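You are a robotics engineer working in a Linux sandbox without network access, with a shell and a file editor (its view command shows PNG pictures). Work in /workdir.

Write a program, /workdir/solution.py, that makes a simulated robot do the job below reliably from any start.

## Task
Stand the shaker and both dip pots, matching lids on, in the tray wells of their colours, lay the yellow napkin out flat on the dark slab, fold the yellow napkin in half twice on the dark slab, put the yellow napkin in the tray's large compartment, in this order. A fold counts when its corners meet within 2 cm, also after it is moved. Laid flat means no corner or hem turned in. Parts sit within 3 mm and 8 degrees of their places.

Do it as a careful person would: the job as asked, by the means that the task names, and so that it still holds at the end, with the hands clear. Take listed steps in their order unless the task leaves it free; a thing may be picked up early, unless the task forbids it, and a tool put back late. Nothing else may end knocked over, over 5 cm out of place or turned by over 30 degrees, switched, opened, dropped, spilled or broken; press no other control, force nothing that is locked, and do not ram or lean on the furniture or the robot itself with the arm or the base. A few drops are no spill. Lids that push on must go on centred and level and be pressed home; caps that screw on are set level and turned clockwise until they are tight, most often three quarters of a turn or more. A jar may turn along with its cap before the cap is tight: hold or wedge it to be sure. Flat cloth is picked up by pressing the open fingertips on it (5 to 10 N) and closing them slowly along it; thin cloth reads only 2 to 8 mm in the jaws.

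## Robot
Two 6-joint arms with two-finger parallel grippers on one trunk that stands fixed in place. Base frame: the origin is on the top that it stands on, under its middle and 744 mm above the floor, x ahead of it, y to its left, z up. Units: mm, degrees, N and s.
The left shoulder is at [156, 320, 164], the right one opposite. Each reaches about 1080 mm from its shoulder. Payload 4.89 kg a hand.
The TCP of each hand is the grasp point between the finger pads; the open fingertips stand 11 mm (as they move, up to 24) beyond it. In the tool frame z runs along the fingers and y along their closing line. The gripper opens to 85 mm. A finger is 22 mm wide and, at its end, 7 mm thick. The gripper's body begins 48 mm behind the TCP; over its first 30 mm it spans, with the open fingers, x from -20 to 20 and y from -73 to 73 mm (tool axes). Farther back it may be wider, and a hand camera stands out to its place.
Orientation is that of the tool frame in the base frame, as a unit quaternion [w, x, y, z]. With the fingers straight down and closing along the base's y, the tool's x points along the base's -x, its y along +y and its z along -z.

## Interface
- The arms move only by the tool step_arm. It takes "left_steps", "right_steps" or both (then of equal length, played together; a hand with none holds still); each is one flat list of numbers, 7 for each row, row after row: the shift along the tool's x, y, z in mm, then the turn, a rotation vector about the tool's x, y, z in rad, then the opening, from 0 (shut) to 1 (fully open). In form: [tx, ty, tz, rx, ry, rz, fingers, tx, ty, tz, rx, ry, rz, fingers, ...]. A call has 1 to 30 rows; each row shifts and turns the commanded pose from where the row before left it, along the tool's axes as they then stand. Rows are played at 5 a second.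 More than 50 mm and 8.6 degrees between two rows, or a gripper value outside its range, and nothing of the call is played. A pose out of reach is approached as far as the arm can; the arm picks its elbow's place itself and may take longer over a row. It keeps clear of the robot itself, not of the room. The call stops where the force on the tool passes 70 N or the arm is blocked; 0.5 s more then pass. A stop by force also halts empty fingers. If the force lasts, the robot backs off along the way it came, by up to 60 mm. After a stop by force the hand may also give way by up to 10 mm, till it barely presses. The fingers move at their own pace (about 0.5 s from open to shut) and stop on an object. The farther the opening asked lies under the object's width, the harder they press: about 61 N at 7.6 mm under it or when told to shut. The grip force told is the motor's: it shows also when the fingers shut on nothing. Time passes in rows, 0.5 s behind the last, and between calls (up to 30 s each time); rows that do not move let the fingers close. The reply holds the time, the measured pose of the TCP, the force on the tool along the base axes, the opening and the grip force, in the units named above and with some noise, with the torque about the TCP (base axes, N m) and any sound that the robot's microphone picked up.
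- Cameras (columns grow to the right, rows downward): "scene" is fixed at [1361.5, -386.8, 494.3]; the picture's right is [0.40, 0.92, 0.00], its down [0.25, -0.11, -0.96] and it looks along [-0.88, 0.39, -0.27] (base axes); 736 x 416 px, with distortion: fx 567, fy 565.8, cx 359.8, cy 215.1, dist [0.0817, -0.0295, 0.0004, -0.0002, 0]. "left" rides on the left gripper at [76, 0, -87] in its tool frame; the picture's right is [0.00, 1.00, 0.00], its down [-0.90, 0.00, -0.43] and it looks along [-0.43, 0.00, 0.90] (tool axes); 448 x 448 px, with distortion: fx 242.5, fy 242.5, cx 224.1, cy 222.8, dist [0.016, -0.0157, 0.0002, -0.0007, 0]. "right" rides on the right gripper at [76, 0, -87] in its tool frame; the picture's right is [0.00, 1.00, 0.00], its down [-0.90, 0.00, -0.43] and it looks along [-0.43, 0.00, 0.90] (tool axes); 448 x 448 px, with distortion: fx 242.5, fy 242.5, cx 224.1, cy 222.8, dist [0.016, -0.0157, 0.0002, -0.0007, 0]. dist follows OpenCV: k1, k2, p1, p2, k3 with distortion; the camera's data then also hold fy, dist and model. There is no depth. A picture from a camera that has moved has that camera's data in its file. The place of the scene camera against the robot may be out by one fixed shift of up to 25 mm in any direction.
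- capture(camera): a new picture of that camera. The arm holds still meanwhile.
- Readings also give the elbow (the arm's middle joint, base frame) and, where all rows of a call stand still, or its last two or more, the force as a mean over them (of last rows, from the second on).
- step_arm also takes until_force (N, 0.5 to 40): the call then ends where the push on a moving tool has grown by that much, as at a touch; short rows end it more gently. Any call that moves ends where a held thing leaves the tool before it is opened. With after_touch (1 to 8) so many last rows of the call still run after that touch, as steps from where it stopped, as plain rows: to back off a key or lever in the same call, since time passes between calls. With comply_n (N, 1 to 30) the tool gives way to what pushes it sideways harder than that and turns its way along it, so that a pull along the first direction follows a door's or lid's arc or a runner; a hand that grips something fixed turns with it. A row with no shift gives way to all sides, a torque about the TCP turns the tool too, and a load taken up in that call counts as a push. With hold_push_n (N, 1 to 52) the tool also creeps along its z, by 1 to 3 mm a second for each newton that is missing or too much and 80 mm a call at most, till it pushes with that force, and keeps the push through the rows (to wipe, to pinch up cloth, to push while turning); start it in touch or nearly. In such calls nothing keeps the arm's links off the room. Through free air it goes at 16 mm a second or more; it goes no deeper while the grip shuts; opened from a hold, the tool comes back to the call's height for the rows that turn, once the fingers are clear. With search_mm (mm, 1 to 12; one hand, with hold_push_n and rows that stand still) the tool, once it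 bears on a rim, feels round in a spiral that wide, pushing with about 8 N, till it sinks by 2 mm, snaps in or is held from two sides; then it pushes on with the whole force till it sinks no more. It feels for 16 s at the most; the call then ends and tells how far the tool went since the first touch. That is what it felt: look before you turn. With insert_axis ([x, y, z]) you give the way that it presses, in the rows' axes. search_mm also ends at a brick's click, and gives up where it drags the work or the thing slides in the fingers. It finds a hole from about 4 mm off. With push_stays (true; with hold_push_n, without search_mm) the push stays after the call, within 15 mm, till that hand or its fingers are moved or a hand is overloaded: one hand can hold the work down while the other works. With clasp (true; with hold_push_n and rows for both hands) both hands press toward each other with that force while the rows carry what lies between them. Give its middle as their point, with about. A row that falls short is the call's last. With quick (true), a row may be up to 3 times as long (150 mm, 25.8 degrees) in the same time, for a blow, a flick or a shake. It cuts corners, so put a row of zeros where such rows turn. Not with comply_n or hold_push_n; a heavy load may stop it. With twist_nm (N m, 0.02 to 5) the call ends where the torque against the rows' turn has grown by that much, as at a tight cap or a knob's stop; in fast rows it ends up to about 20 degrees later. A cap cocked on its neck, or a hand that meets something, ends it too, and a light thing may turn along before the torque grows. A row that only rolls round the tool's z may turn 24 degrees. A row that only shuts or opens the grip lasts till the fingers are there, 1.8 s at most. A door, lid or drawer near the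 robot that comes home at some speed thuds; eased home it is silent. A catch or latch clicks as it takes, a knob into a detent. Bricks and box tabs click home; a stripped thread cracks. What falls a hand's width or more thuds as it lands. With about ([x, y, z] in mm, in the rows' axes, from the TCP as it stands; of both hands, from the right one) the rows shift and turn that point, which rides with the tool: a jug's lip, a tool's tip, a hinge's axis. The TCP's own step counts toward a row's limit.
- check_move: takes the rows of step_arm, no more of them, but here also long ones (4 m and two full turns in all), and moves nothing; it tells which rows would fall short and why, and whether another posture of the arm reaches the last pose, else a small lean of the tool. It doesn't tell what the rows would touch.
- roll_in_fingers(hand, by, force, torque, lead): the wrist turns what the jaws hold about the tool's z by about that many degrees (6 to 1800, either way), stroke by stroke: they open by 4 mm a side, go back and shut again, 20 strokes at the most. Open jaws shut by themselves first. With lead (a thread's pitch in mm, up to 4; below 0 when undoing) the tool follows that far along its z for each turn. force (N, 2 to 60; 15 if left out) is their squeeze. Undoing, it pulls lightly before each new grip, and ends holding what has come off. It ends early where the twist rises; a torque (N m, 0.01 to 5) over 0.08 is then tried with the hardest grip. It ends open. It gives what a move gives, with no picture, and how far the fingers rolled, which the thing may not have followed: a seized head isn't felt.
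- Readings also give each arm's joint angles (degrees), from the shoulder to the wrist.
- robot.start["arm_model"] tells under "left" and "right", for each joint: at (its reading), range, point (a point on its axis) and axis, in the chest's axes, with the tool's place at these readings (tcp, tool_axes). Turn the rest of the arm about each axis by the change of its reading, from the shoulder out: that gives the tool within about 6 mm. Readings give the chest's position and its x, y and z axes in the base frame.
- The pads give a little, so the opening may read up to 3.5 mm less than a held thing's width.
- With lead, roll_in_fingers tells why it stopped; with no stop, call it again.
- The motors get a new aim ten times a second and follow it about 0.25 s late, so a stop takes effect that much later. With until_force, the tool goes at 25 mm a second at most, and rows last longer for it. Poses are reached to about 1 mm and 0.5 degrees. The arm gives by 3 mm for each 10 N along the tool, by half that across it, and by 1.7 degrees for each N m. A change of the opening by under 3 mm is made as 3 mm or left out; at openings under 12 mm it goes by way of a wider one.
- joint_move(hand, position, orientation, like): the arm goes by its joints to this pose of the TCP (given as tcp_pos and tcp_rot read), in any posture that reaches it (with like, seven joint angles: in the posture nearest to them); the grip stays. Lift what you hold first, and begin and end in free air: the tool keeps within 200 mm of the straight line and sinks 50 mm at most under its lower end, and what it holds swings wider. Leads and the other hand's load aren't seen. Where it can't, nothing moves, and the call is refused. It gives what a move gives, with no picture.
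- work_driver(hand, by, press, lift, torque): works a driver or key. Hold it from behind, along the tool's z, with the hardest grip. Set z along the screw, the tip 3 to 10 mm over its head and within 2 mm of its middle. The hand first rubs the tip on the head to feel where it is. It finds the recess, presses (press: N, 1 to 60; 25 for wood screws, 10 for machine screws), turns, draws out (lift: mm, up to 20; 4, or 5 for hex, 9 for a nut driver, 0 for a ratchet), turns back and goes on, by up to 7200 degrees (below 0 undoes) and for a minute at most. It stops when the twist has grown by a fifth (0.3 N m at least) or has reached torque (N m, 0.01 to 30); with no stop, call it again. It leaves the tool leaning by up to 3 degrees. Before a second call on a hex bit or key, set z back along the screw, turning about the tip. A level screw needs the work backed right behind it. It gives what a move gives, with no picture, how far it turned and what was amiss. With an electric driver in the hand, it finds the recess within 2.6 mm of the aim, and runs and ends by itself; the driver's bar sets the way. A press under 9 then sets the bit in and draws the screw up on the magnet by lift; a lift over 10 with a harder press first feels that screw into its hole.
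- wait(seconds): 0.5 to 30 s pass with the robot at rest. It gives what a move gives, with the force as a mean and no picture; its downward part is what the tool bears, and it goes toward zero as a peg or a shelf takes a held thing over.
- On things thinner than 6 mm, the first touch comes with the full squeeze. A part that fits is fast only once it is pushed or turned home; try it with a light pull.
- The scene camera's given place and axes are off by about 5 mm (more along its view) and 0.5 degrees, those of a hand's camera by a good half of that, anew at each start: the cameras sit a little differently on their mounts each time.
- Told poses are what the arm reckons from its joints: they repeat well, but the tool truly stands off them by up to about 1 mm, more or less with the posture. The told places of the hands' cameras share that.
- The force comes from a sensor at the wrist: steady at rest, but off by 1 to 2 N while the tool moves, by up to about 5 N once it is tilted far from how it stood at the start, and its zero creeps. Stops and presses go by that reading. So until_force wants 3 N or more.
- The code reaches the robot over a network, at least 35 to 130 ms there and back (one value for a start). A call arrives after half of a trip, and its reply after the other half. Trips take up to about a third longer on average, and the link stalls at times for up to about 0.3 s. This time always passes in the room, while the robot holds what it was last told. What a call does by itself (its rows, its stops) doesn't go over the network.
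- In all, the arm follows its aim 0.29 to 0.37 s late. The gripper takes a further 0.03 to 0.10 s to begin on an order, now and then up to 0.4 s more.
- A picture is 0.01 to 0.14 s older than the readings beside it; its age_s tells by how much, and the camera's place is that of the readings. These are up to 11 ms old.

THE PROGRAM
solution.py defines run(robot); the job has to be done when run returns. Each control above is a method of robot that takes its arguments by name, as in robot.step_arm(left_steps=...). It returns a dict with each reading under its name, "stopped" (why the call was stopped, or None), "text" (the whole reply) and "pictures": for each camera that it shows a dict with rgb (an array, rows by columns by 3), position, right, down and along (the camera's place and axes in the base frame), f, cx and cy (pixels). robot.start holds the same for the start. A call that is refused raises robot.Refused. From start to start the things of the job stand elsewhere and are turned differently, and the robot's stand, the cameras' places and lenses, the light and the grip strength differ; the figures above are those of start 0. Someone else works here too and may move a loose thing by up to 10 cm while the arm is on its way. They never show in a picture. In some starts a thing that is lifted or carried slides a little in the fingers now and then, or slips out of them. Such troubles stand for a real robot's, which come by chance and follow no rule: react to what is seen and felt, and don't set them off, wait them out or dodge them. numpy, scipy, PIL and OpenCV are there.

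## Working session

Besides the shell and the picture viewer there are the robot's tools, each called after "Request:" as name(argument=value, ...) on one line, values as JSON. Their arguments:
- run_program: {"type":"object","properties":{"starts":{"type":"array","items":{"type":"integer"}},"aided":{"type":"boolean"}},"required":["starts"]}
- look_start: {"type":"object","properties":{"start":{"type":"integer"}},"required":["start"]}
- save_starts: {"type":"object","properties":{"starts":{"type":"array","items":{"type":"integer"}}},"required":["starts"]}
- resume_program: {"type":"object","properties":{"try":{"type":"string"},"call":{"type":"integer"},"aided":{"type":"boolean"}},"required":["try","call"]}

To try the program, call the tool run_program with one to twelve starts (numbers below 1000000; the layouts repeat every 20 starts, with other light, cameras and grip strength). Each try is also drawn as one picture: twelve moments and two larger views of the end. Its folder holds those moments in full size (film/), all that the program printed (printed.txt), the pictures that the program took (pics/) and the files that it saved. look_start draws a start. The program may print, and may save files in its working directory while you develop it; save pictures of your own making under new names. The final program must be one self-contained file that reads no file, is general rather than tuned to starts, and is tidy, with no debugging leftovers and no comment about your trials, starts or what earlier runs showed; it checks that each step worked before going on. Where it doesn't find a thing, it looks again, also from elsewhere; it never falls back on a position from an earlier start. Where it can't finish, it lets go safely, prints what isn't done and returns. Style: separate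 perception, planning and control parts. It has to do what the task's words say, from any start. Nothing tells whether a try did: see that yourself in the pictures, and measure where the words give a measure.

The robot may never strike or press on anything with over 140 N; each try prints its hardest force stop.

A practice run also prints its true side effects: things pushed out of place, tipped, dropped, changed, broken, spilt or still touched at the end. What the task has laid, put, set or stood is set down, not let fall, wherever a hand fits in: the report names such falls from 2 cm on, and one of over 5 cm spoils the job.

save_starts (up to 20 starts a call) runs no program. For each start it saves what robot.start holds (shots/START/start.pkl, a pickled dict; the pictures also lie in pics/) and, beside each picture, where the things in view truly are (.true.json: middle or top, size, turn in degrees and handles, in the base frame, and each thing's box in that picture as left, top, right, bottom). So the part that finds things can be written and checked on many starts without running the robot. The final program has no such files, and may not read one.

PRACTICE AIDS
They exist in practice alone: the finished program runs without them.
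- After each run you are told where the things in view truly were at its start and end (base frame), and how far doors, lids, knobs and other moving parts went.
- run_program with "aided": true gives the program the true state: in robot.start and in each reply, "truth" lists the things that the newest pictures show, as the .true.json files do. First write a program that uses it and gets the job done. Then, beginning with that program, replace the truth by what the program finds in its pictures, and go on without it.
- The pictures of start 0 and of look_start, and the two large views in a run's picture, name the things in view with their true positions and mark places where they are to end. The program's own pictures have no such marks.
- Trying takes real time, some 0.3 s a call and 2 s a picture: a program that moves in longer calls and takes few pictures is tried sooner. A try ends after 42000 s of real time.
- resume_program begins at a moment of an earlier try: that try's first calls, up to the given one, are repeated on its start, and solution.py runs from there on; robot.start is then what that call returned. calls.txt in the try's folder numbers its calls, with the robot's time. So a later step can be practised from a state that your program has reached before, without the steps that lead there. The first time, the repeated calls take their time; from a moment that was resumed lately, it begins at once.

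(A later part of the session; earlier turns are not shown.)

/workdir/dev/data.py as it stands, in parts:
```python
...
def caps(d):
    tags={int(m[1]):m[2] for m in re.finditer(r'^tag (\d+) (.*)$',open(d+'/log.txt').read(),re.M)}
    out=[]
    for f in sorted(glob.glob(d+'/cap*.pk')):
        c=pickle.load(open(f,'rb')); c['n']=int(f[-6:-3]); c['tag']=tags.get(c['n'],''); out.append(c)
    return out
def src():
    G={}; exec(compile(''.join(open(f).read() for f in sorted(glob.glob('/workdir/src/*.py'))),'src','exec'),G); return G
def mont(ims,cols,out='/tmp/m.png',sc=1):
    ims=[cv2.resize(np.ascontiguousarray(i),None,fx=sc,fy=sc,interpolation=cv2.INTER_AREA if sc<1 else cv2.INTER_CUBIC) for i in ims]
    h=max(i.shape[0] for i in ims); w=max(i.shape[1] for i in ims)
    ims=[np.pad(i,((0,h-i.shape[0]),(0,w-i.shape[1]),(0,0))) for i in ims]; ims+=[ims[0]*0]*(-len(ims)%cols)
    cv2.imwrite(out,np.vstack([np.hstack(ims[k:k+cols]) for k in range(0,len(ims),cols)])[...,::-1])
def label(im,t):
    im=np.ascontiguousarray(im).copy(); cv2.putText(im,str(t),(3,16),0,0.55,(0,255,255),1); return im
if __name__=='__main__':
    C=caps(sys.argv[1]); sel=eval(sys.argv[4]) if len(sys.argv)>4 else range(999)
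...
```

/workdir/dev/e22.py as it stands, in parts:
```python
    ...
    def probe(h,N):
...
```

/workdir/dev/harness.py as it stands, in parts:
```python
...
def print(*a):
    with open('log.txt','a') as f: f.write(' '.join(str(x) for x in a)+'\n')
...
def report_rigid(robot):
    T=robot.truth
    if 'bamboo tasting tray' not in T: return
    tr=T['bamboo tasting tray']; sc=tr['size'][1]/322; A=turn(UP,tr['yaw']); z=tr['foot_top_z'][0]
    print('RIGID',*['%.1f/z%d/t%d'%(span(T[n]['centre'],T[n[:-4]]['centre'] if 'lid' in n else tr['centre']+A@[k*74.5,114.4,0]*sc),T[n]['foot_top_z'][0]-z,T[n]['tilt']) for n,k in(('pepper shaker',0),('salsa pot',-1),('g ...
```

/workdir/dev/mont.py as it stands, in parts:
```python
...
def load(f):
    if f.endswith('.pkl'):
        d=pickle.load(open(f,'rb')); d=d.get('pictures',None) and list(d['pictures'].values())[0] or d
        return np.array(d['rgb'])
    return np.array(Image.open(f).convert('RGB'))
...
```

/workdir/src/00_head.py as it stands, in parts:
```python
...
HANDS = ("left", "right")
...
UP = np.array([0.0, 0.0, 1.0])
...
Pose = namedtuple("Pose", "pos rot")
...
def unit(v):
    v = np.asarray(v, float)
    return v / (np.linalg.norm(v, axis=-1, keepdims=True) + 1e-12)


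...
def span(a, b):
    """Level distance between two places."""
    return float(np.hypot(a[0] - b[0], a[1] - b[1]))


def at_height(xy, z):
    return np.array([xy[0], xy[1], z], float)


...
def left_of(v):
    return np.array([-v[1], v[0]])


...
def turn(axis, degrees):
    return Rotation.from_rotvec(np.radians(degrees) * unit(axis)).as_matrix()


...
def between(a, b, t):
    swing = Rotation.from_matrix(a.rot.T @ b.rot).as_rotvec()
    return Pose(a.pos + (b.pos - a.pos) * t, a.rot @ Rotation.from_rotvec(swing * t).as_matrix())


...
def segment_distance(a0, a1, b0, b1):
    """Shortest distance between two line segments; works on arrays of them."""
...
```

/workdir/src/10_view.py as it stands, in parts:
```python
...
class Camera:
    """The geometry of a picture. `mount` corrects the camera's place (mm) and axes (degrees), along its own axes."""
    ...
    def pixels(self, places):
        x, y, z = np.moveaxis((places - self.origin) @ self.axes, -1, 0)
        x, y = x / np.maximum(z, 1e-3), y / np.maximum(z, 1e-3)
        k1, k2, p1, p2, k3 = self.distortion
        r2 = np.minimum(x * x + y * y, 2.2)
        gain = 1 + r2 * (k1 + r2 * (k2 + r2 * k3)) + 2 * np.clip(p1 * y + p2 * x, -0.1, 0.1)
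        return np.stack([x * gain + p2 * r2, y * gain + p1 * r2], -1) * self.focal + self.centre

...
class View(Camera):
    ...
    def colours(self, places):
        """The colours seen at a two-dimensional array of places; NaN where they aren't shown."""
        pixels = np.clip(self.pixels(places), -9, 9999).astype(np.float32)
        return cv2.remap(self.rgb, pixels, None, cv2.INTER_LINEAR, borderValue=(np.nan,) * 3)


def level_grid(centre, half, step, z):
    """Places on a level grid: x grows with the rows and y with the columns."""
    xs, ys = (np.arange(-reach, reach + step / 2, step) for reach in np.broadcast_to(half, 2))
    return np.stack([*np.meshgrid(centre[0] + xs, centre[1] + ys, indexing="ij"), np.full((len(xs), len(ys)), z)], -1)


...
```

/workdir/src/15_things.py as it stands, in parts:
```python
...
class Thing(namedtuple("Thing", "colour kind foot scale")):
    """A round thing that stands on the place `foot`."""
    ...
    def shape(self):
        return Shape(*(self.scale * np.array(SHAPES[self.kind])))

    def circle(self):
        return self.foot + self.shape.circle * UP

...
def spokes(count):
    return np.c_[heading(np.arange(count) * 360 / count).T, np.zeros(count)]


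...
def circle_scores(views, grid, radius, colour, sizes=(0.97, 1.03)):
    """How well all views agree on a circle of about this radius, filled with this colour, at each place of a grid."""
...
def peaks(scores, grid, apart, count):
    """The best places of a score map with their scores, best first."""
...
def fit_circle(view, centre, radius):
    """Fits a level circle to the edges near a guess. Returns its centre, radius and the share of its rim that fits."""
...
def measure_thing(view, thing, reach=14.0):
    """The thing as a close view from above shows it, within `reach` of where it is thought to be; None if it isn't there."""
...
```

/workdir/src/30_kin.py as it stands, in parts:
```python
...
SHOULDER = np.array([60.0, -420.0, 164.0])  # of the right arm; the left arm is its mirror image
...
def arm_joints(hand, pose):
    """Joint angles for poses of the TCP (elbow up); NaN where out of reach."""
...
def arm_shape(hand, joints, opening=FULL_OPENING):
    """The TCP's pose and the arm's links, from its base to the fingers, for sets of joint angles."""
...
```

View /tmp/m.png

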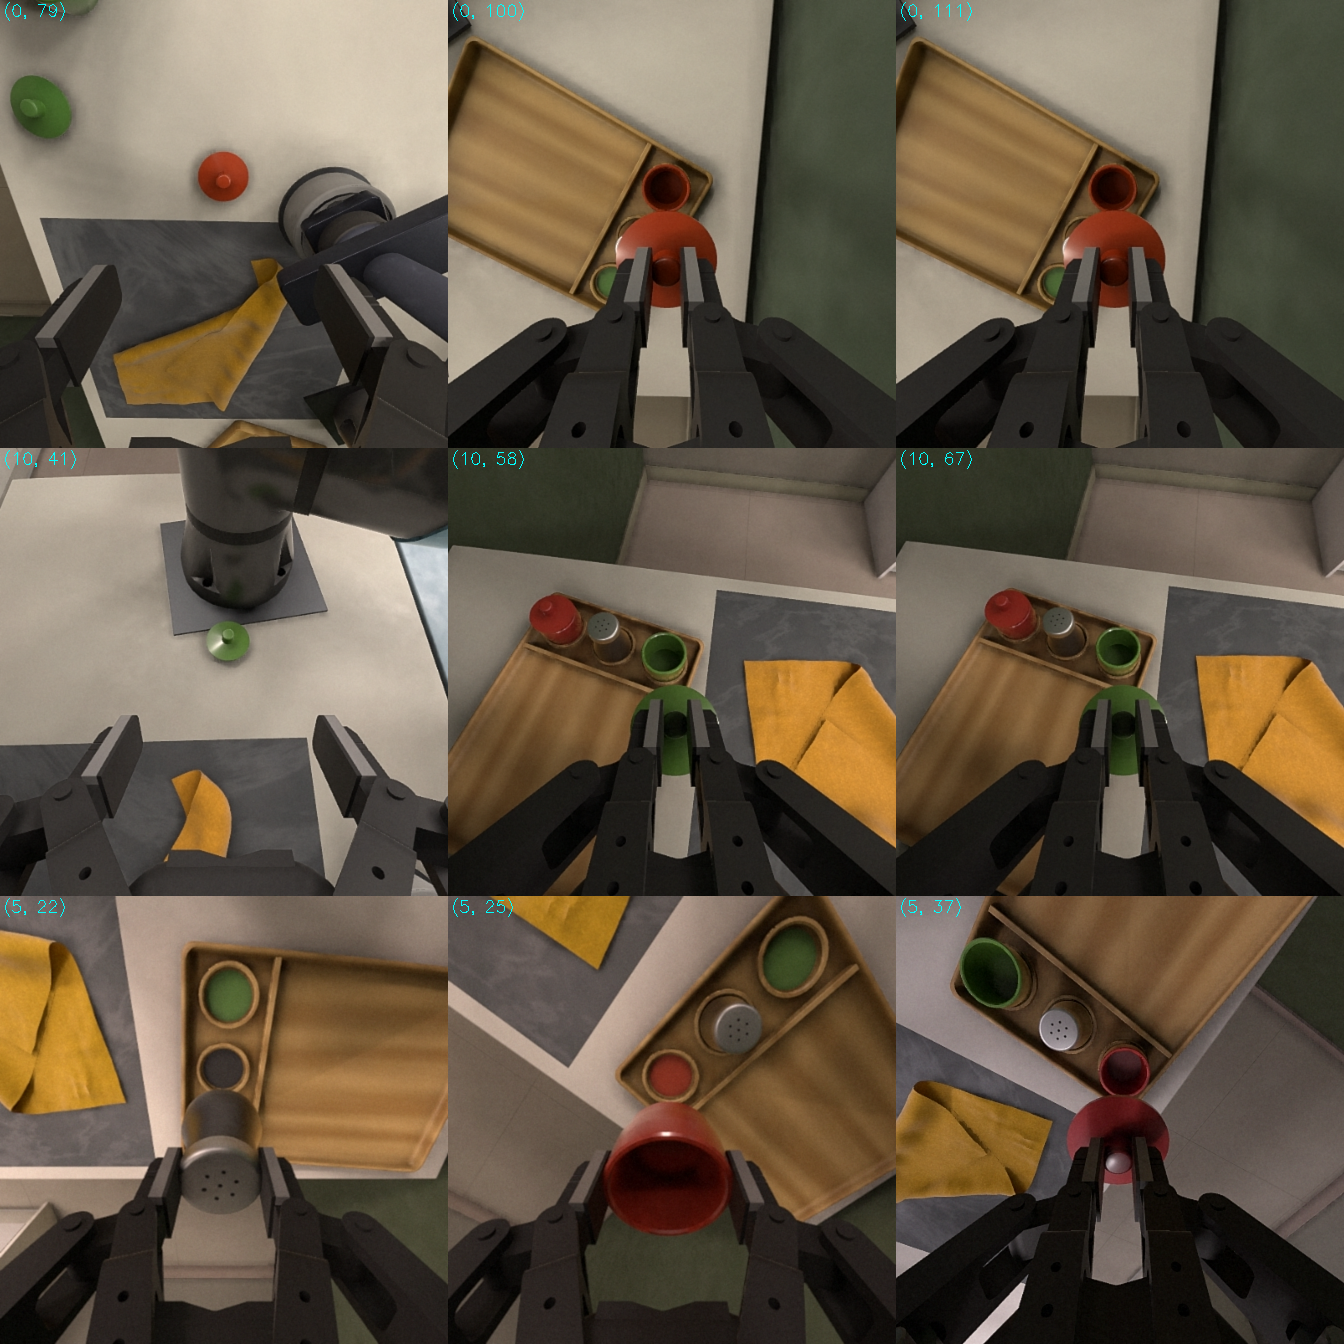

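```bash
cd /workdir && python3 - <<'P'
import sys; sys.path.insert(0,'dev')
from data import *
G=src(); globals().update({k:v for k,v in G.items() if k[0]!='_' and k not in('re',)})
O=pickle.load(open('runs/020_start5/probe.pk','rb'))
def feats(h,P,w,qo):
    q=arm_joints(h,P); L=arm_shape(h,q,w)[1]; B=arm_shape('right',qo if h=='left' else q)[1]
    D=segment_distance(L.starts[5:,None],L.ends[5:,None],B.starts[None,:3],B.ends[None,:3])-L.radii[5:,None]-B.radii[:3]
    i=np.unravel_index(D.argmin(),D.shape)
    pts=np.linspace(L.starts[8:],L.ends[8:],9)-SHOULDER*[1,1,0]
    box=(np.linalg.norm(np.maximum(abs(pts)-[100,100,10],0),axis=-1)-L.radii[8:]).min(0)
    cyl=(np.hypot(np.maximum(np.hypot(pts[...,0],pts[...,1])-76,0),np.maximum(pts[...,2]-100,0))-L.radii[8:]).min(0)
    return (int(i[0]+5),int(i[1])),round(D.min()),'box',int(box.argmin()+8),round(box.min()),'cyl',int(cyl.argmin()+8),round(cyl.min()),(L.starts[12+box[4:].argmin()]-SHOULDER*[1,1,0]).round().tolist()
ok=[]
for h,line,w,qo,t in O:
    line=[Pose(*x) for x in line]
    m=re.search(r'\(row (\d+): the arm would meet (.*?); short by ([\d.]+)',t)
    if m:
        k=int(m[1])-1
        if k==0: print('row1',h,m[2],m[3],feats(h,line[0],w,qo));continue
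        P=between(line[k],line[k-1],float(m[3])/np.linalg.norm(line[k].pos-line[k-1].pos)); print(h[0],m[2][4:9],k,w,*feats(h,P,w,qo))
    else: ok.append([h]+[min(feats(h,p,w,qo)[j] for p in line) for j in(1,4,7)])
for h in HANDS: print(h,[sorted(o[j] for o in ok if o[0]==h)[:8] for j in(1,2,3)])
P
```

```text
l robot 3 37 (11, 0) 48 box 13 37 cyl 11 32 [142.0, -42.0, 35.0]
l other 1 78 (13, 0) 27 box 13 96 cyl 13 18 [99.0, 7.0, 118.0]
l other 1 78 (11, 1) 29 box 13 110 cyl 13 32 [99.0, 37.0, 132.0]
l other 2 37 (9, 0) 11 box 13 38 cyl 13 40 [95.0, 87.0, 60.0]
l robot 3 78 (11, 0) 43 box 13 37 cyl 11 27 [125.0, -75.0, 52.0]
l robot 3 37 (11, 0) 45 box 13 35 cyl 11 29 [134.0, 31.0, 42.0]
l other 2 37 (9, 2) 16 box 12 74 cyl 12 56 [51.0, 135.0, 89.0]
l robot 2 37 (11, 1) 22 box 13 61 cyl 13 15 [77.0, 69.0, 83.0]
l other 2 78 (9, 2) 14 box 12 71 cyl 12 50 [85.0, 109.0, 92.0]
l robot 2 78 (9, 2) 22 box 12 60 cyl 12 25 [70.0, 89.0, 82.0]
l robot 2 37 (11, 1) 31 box 13 63 cyl 13 17 [89.0, 56.0, 85.0]
l other 1 37 (11, 1) 42 box 13 86 cyl 13 52 [74.0, 119.0, 106.0]
l robot 3 78 (11, 0) 42 box 13 22 cyl 11 26 [117.0, -41.0, 40.0]
l other 2 78 (9, 1) 13 box 12 80 cyl 12 84 [27.0, 170.0, 69.0]
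l other 1 78 (11, 0) 26 box 12 113 cyl 12 41 [102.0, 54.0, 135.0]
l robot 2 37 (11, 0) 47 box 13 55 cyl 11 31 [147.0, -22.0, 58.0]
l other 1 37 (11, 0) 37 box 13 121 cyl 13 52 [125.0, 12.0, 140.0]
l robot 2 78 (11, 0) 29 box 13 51 cyl 11 15 [115.0, 10.0, 71.0]
l other 1 37 (11, 0) 31 box 13 100 cyl 13 31 [111.0, -24.0, 121.0]
l other 1 37 (6, 2) 30 box 12 137 cyl 12 68 [111.0, 69.0, 158.0]
l other 1 37 (11, 0) 35 box 12 138 cyl 12 66 [117.0, 50.0, 159.0]
l other 1 37 (9, 2) 41 box 12 122 cyl 13 81 [116.0, 133.0, 139.0]
l other 1 78 (11, 0) 32 box 13 91 cyl 13 25 [112.0, 1.0, 112.0]
l other 1 78 (13, 1) 22 box 12 112 cyl 13 91 [103.0, 166.0, 114.0]
l robot 2 37 (9, 0) 9 box 13 55 cyl 13 21 [98.0, 47.0, 77.0]
l robot 2 37 (9, 0) 26 box 13 50 cyl 13 26 [98.0, 58.0, 72.0]
r robot 3 78 (5, 0) 38 box 12 68 cyl 11 76 [46.0, 171.0, 48.0]
r robot 3 37 (9, 1) 17 box 13 72 cyl 9 72 [181.0, 42.0, 35.0]
r robot 2 37 (12, 0) 47 box 12 51 cyl 12 31 [113.0, 38.0, 72.0]
r robot 3 37 (5, 0) 39 box 12 54 cyl 11 77 [-84.0, 160.0, 38.0]
r robot 3 37 (5, 0) 42 box 12 34 cyl 11 46 [131.0, 70.0, 44.0]
r robot 3 37 (5, 0) 38 box 12 24 cyl 9 66 [120.0, 110.0, 39.0]
r robot 1 78 (13, 1) 32 box 13 103 cyl 13 86 [154.0, -78.0, 112.0]
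r robot 2 37 (9, 1) 40 box 13 51 cyl 13 26 [110.0, 29.0, 73.0]
r robot 3 37 (5, 0) 38 box 13 85 cyl 11 94 [-79.0, 193.0, 39.0]
r robot 3 78 (12, 0) 34 box 12 17 cyl 12 18 [18.0, 104.0, 38.0]
r robot 1 78 (11, 1) 36 box 13 139 cyl 13 103 [180.0, 40.0, 138.0]
r robot 2 78 (12, 0) 29 box 12 63 cyl 12 13 [89.0, 47.0, 85.0]
r robot 2 37 (9, 1) 36 box 13 56 cyl 13 28 [116.0, -1.0, 76.0]
r robot 3 37 (6, 2) 40 box 12 60 cyl 11 91 [114.0, 167.0, 32.0]
r robot 2 37 (11, 1) 33 box 12 89 cyl 12 32 [118.0, -11.0, 109.0]
r robot 3 78 (9, 1) 16 box 13 42 cyl 11 83 [113.0, 138.0, 47.0]
r robot 3 78 (5, 0) 38 box 13 65 cyl 10 99 [-122.0, 163.0, 48.0]
r robot 3 78 (5, 0) 37 box 12 50 cyl 11 81 [146.0, 118.0, 48.0]
r robot 3 78 (9, 1) 32 box 13 115 cyl 9 62 [221.0, -51.0, 48.0]
r robot 2 78 (11, 1) 32 box 12 92 cyl 12 41 [100.0, 78.0, 114.0]
left [[7, 7, 8, 14, 15, 15, 18, 18], [6, 6, 8, 8, 13, 14, 14, 14], [16, 22, 23, 28, 28, 29, 30, 30]]
right [[21, 21, 22, 23, 24, 24, 27, 30], [6, 6, 10, 10, 12, 12, 13, 13], [20, 27, 32, 33, 37, 37, 38, 40]]
```

```bash
cd /workdir && cat >> dev/data.py <<'P'
def state(d,G):
    """slab, mounts, whites of a run (from eyes.pk or recomputed), and the caps with views"""
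    C=caps(d)
    if os.path.exists(d+'/eyes.pk'): s,m,W=pickle.load(open(d+'/eyes.pk','rb')); s=G['Square'](*s)
    else:
        P=[(c['cam'],c['pic']) for c in C[1:9]]; s,m=G['calibrate'](P,G['find_slab'](G['View'](C[0]['pic'])))
        W={h:G['table_white']([G['View'](p,m[h]) for k,p in P if k==h],s) for h in m}; pickle.dump((tuple(s),m,W),open(d+'/eyes.pk','wb'))
    def view(c):
        h=c['cam']; L={k:G['arm_shape'](k,np.delete(c['read'][k+'_joint angles'],2))[1] for k in m}
        return G['View'](c['pic'],m[h],W[h],G['joined'](G['part'](L[h],G['ARM']),L[G['OTHER'][h]],G['TRUNK']))
    return s,C,view
P
cat > dev/t_meas.py <<'P'
import sys; sys.path.insert(0,'dev')
from data import *
G=src(); globals().update({k:v for k,v in G.items() if k[0]!='_'})
N={'pepper shaker':('grey','shaker'),'salsa pot':('red','pot'),'guacamole pot':('green','pot'),'salsa pot lid':('red','lid'),'guacamole pot lid':('green','lid')}
def true_things(T):
    tr=T['bamboo tasting tray']; sc=tr['size'][1]/322; A=turn(UP,tr['yaw']); z=tr['foot_top_z'][0]
    out=[Thing(*k,at_height(T[n]['centre'],T[n]['foot_top_z'][0]),sc) for n,k in N.items() if n in T]
    out+=[Thing(c,'well',at_height(tr['centre']+A@[k*74.5,114.4,0]*sc,z),sc) for c,k in(('grey',0),('red',-1),('green',1))]
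    return [t for t in out if not any(span(t.foot,o.foot)<10 and o.foot[2]>t.foot[2] for o in out)]
if __name__=='__main__':
  for d in sys.argv[1:]:
    s,C,view=state(d,G); T={}; print(d,s)
    for c in C:
        T.update(c['truth'])
        if 'bamboo tasting tray' not in T: continue
        cam=Camera(c['pic'])
        for t in true_things(T):
            px=cam.pixels(t.circle())
            if abs(px[0]-224)<12 and 150<px[1]<215 and np.linalg.norm(cam.origin-t.circle())<400:
                v=view(c); grid=level_grid(t.foot,59,1.2,t.circle()[2]); near=np.linalg.norm(grid-t.circle(),axis=-1)<14
                (ce,score),=peaks(circle_scores([v],grid,t.shape.radius,t.colour,[1.0])*near,grid,1,1); ce,r,share=fit_circle(v,ce,t.shape.radius)
                inner,rim=np.nan_to_num(v.colours(ce+r*np.array([0.7,0.93])[:,None,None]*spokes(36)).max(-1),nan=1.0)+1
                ray=ce-v.origin; u=unit(ray[:2]); e=(ce-t.circle())[:2]
                print(c['n'],c['cam'][0],*t.key,'obl %.2f sc %.2f sh %.2f r %.3f hol %.2f  e %.1f %.1f'%(np.hypot(*ray[:2])/-ray[2],score,share,r/t.shape.radius,np.median(inner/rim),e@u,e@left_of(u)),'' if measure_thing(v,t) else 'FAIL')
P
python3 dev/t_meas.py runs/019_start5 runs/019_start10; python3 dev/t_meas.py runs/019_start0 | grep FAIL
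```

```text
runs/019_start5 Square(centre=array([317.6627682 ,   6.69619734,  -5.94521697]), yaw=np.float64(-10.409484770244328), half=np.float64(209.85668035879388))
15 l grey well obl 0.02 sc 0.65 sh 1.00 r 0.997 hol 0.28  e 0.5 0.6 
16 r red pot obl 0.01 sc 0.70 sh 0.93 r 0.992 hol 0.53  e -0.1 0.5 
17 r green pot obl 0.01 sc 0.70 sh 0.75 r 1.001 hol 0.46  e -0.5 0.9 
18 r red lid obl 0.01 sc 0.67 sh 0.97 r 1.004 hol 1.03  e 0.1 0.5 
19 r green lid obl 0.01 sc 0.66 sh 1.00 r 1.004 hol 0.99  e -0.2 0.0 
20 r grey shaker obl 0.02 sc 0.61 sh 1.00 r 1.007 hol 0.91  e 0.6 0.6 
21 r grey shaker obl 0.32 sc 0.67 sh 0.86 r 0.996 hol 1.08  e -0.7 -0.7 
23 r grey shaker obl 0.32 sc 0.66 sh 0.88 r 1.027 hol 1.04  e -0.4 -0.5 
24 r red pot obl 0.32 sc 0.71 sh 0.92 r 0.991 hol 0.59  e -0.0 -0.3 
26 r red pot obl 0.35 sc 0.64 sh 0.67 r 0.995 hol 0.51  e -0.2 -0.4 
27 r red pot obl 0.31 sc 0.63 sh 0.60 r 0.986 hol 0.59  e -3.8 0.1 
29 r red pot obl 0.36 sc 0.64 sh 0.62 r 0.996 hol 0.52  e -1.2 -0.7 
30 r red pot obl 0.32 sc 0.64 sh 0.65 r 1.034 hol 0.51  e -2.9 -0.8 
31 r red well obl 0.32 sc 0.66 sh 0.86 r 1.003 hol 0.71  e -0.7 -0.9 
32 r red pot obl 0.32 sc 0.63 sh 0.68 r 0.989 hol 0.52  e -4.0 -0.8 
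33 l green pot obl 0.32 sc 0.70 sh 0.86 r 0.997 hol 0.37  e -0.7 -0.8 
34 l green well obl 0.29 sc 0.61 sh 0.92 r 0.998 hol 0.55  e -1.8 -0.7 
35 l green pot obl 0.32 sc 0.63 sh 0.75 r 0.978 hol 0.32  e -0.0 -0.6 
36 l red lid obl 0.28 sc 0.66 sh 0.89 r 1.005 hol 1.02  e -0.2 0.2 
38 l red lid obl 0.28 sc 0.66 sh 0.81 r 1.010 hol 1.01  e 0.5 -0.4 
39 l green lid obl 0.28 sc 0.63 sh 0.93 r 1.006 hol 0.99  e 0.5 -0.5 
41 l green lid obl 0.29 sc 0.65 sh 0.85 r 1.011 hol 0.98  e -0.1 -0.1 
42 l green lid obl 0.28 sc 0.64 sh 0.88 r 1.010 hol 0.99  e -0.2 -0.5 
44 l green lid obl 0.28 sc 0.64 sh 0.85 r 1.010 hol 0.99  e 0.3 -0.2 
45 l grey shaker obl 0.04 sc 0.68 sh 0.74 r 1.019 hol 0.95  e -0.3 0.3 
runs/019_start10 Square(centre=array([268.12031479,   3.06725448,  -1.12141696]), yaw=np.float64(-8.862487535745114), half=np.float64(210.47929239239068))
15 l grey well obl 0.01 sc 0.64 sh 1.00 r 1.007 hol 0.26  e -1.6 -0.1 
16 r red pot obl 0.02 sc 0.70 sh 0.88 r 1.004 hol 0.54  e -1.4 -0.0 
17 r green pot obl 0.01 sc 0.69 sh 0.64 r 1.014 hol 0.53  e 0.1 0.2 
18 r red lid obl 0.01 sc 0.67 sh 1.00 r 1.012 hol 1.02  e -0.2 0.2 
19 r green lid obl 0.01 sc 0.67 sh 1.00 r 1.016 hol 0.99  e -0.5 -0.0 
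20 r grey shaker obl 0.01 sc 0.68 sh 1.00 r 1.024 hol 0.94  e 0.3 -0.2 
21 l grey shaker obl 0.32 sc 0.66 sh 0.97 r 1.013 hol 0.95  e -0.1 -0.6 
23 l grey shaker obl 0.32 sc 0.69 sh 0.96 r 1.017 hol 1.02  e -0.6 -1.5 
24 l red pot obl 0.32 sc 0.68 sh 0.68 r 0.978 hol 0.62  e -3.0 0.1 
26 l red pot obl 0.32 sc 0.65 sh 0.58 r 1.026 hol 0.68  e -3.7 -0.3 
27 r green pot obl 0.05 sc 0.70 sh 0.85 r 1.007 hol 0.53  e -0.6 -0.0 
28 r green well obl 0.05 sc 0.69 sh 1.00 r 1.012 hol 0.56  e -1.2 -1.0 
29 r green pot obl 0.05 sc 0.69 sh 0.90 r 1.000 hol 0.29  e -0.4 0.4 
30 l red lid obl 0.29 sc 0.64 sh 1.00 r 1.015 hol 1.02  e -0.4 0.2 
32 l red lid obl 0.30 sc 0.64 sh 0.72 r 1.026 hol 1.01  e -0.5 -0.1 
33 l green lid obl 0.50 sc 0.55 sh 0.90 r 1.022 hol 0.99  e 1.1 -1.0 
39 l grey shaker obl 0.03 sc 0.68 sh 0.97 r 1.027 hol 0.95  e 1.2 1.9 
40 r green lid obl 0.01 sc 0.66 sh 1.00 r 1.015 hol 0.99  e -0.3 0.0 
41 r green lid obl 0.51 sc 0.58 sh 0.93 r 1.011 hol 1.02  e 0.5 0.1 
47 l grey shaker obl 0.04 sc 0.69 sh 0.99 r 1.031 hol 0.95  e 1.0 2.5 
48 r green lid obl 0.01 sc 0.66 sh 0.99 r 1.015 hol 1.00  e -0.3 -0.1 
49 r green lid obl 0.51 sc 0.57 sh 0.94 r 1.013 hol 1.02  e 0.3 -0.1 
55 l grey shaker obl 0.05 sc 0.69 sh 0.99 r 1.033 hol 0.94  e 0.4 2.8 
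56 r green lid obl 0.01 sc 0.66 sh 1.00 r 1.016 hol 1.00  e -0.3 -0.2 
57 r green lid obl 0.50 sc 0.55 sh 0.92 r 1.014 hol 1.02  e 0.2 0.2 
58 r green pot obl 0.45 sc 0.61 sh 0.81 r 1.005 hol 0.45  e 1.0 0.1 
64 l grey shaker obl 0.03 sc 0.68 sh 0.83 r 1.029 hol 0.97  e 0.6 2.1 
65 r green lid obl 0.00 sc 0.66 sh 1.00 r 1.017 hol 0.99  e -0.4 -0.4 
66 r green lid obl 0.51 sc 0.56 sh 0.96 r 1.010 hol 1.02  e 0.3 0.2 
67 r green pot obl 0.47 sc 0.61 sh 0.79 r 1.003 hol 0.43  e 0.8 0.1 
68 l grey shaker obl 0.01 sc 0.67 sh 1.00 r 1.024 hol 0.98  e -0.1 -2.1 
```

```bash
cd /workdir && python3 - <<'P'
import sys; sys.path.insert(0,'dev')
from t_meas import *
ims=[]
for d,ns in(('runs/019_start5',(16,24,27,32,33,31,34,15)),('runs/019_start10',(16,17,24,26,58,28,15,22))):
    s,C,view=state(d,G); T={}
    for c in C:
        T.update(c['truth'])
        if c['n'] in ns:
            v=view(c); t=min(true_things(T),key=lambda t:np.linalg.norm(v.pixels(t.circle())-[224,185]))
            im=np.nan_to_num(v.colours(level_grid(t.foot,40,0.4,t.circle()[2]))); ims.append(label((np.clip(im/255,0,1)**.6*255).astype(np.uint8),c['n']))
mont(ims,8)
P
```

```text
(no output)
```

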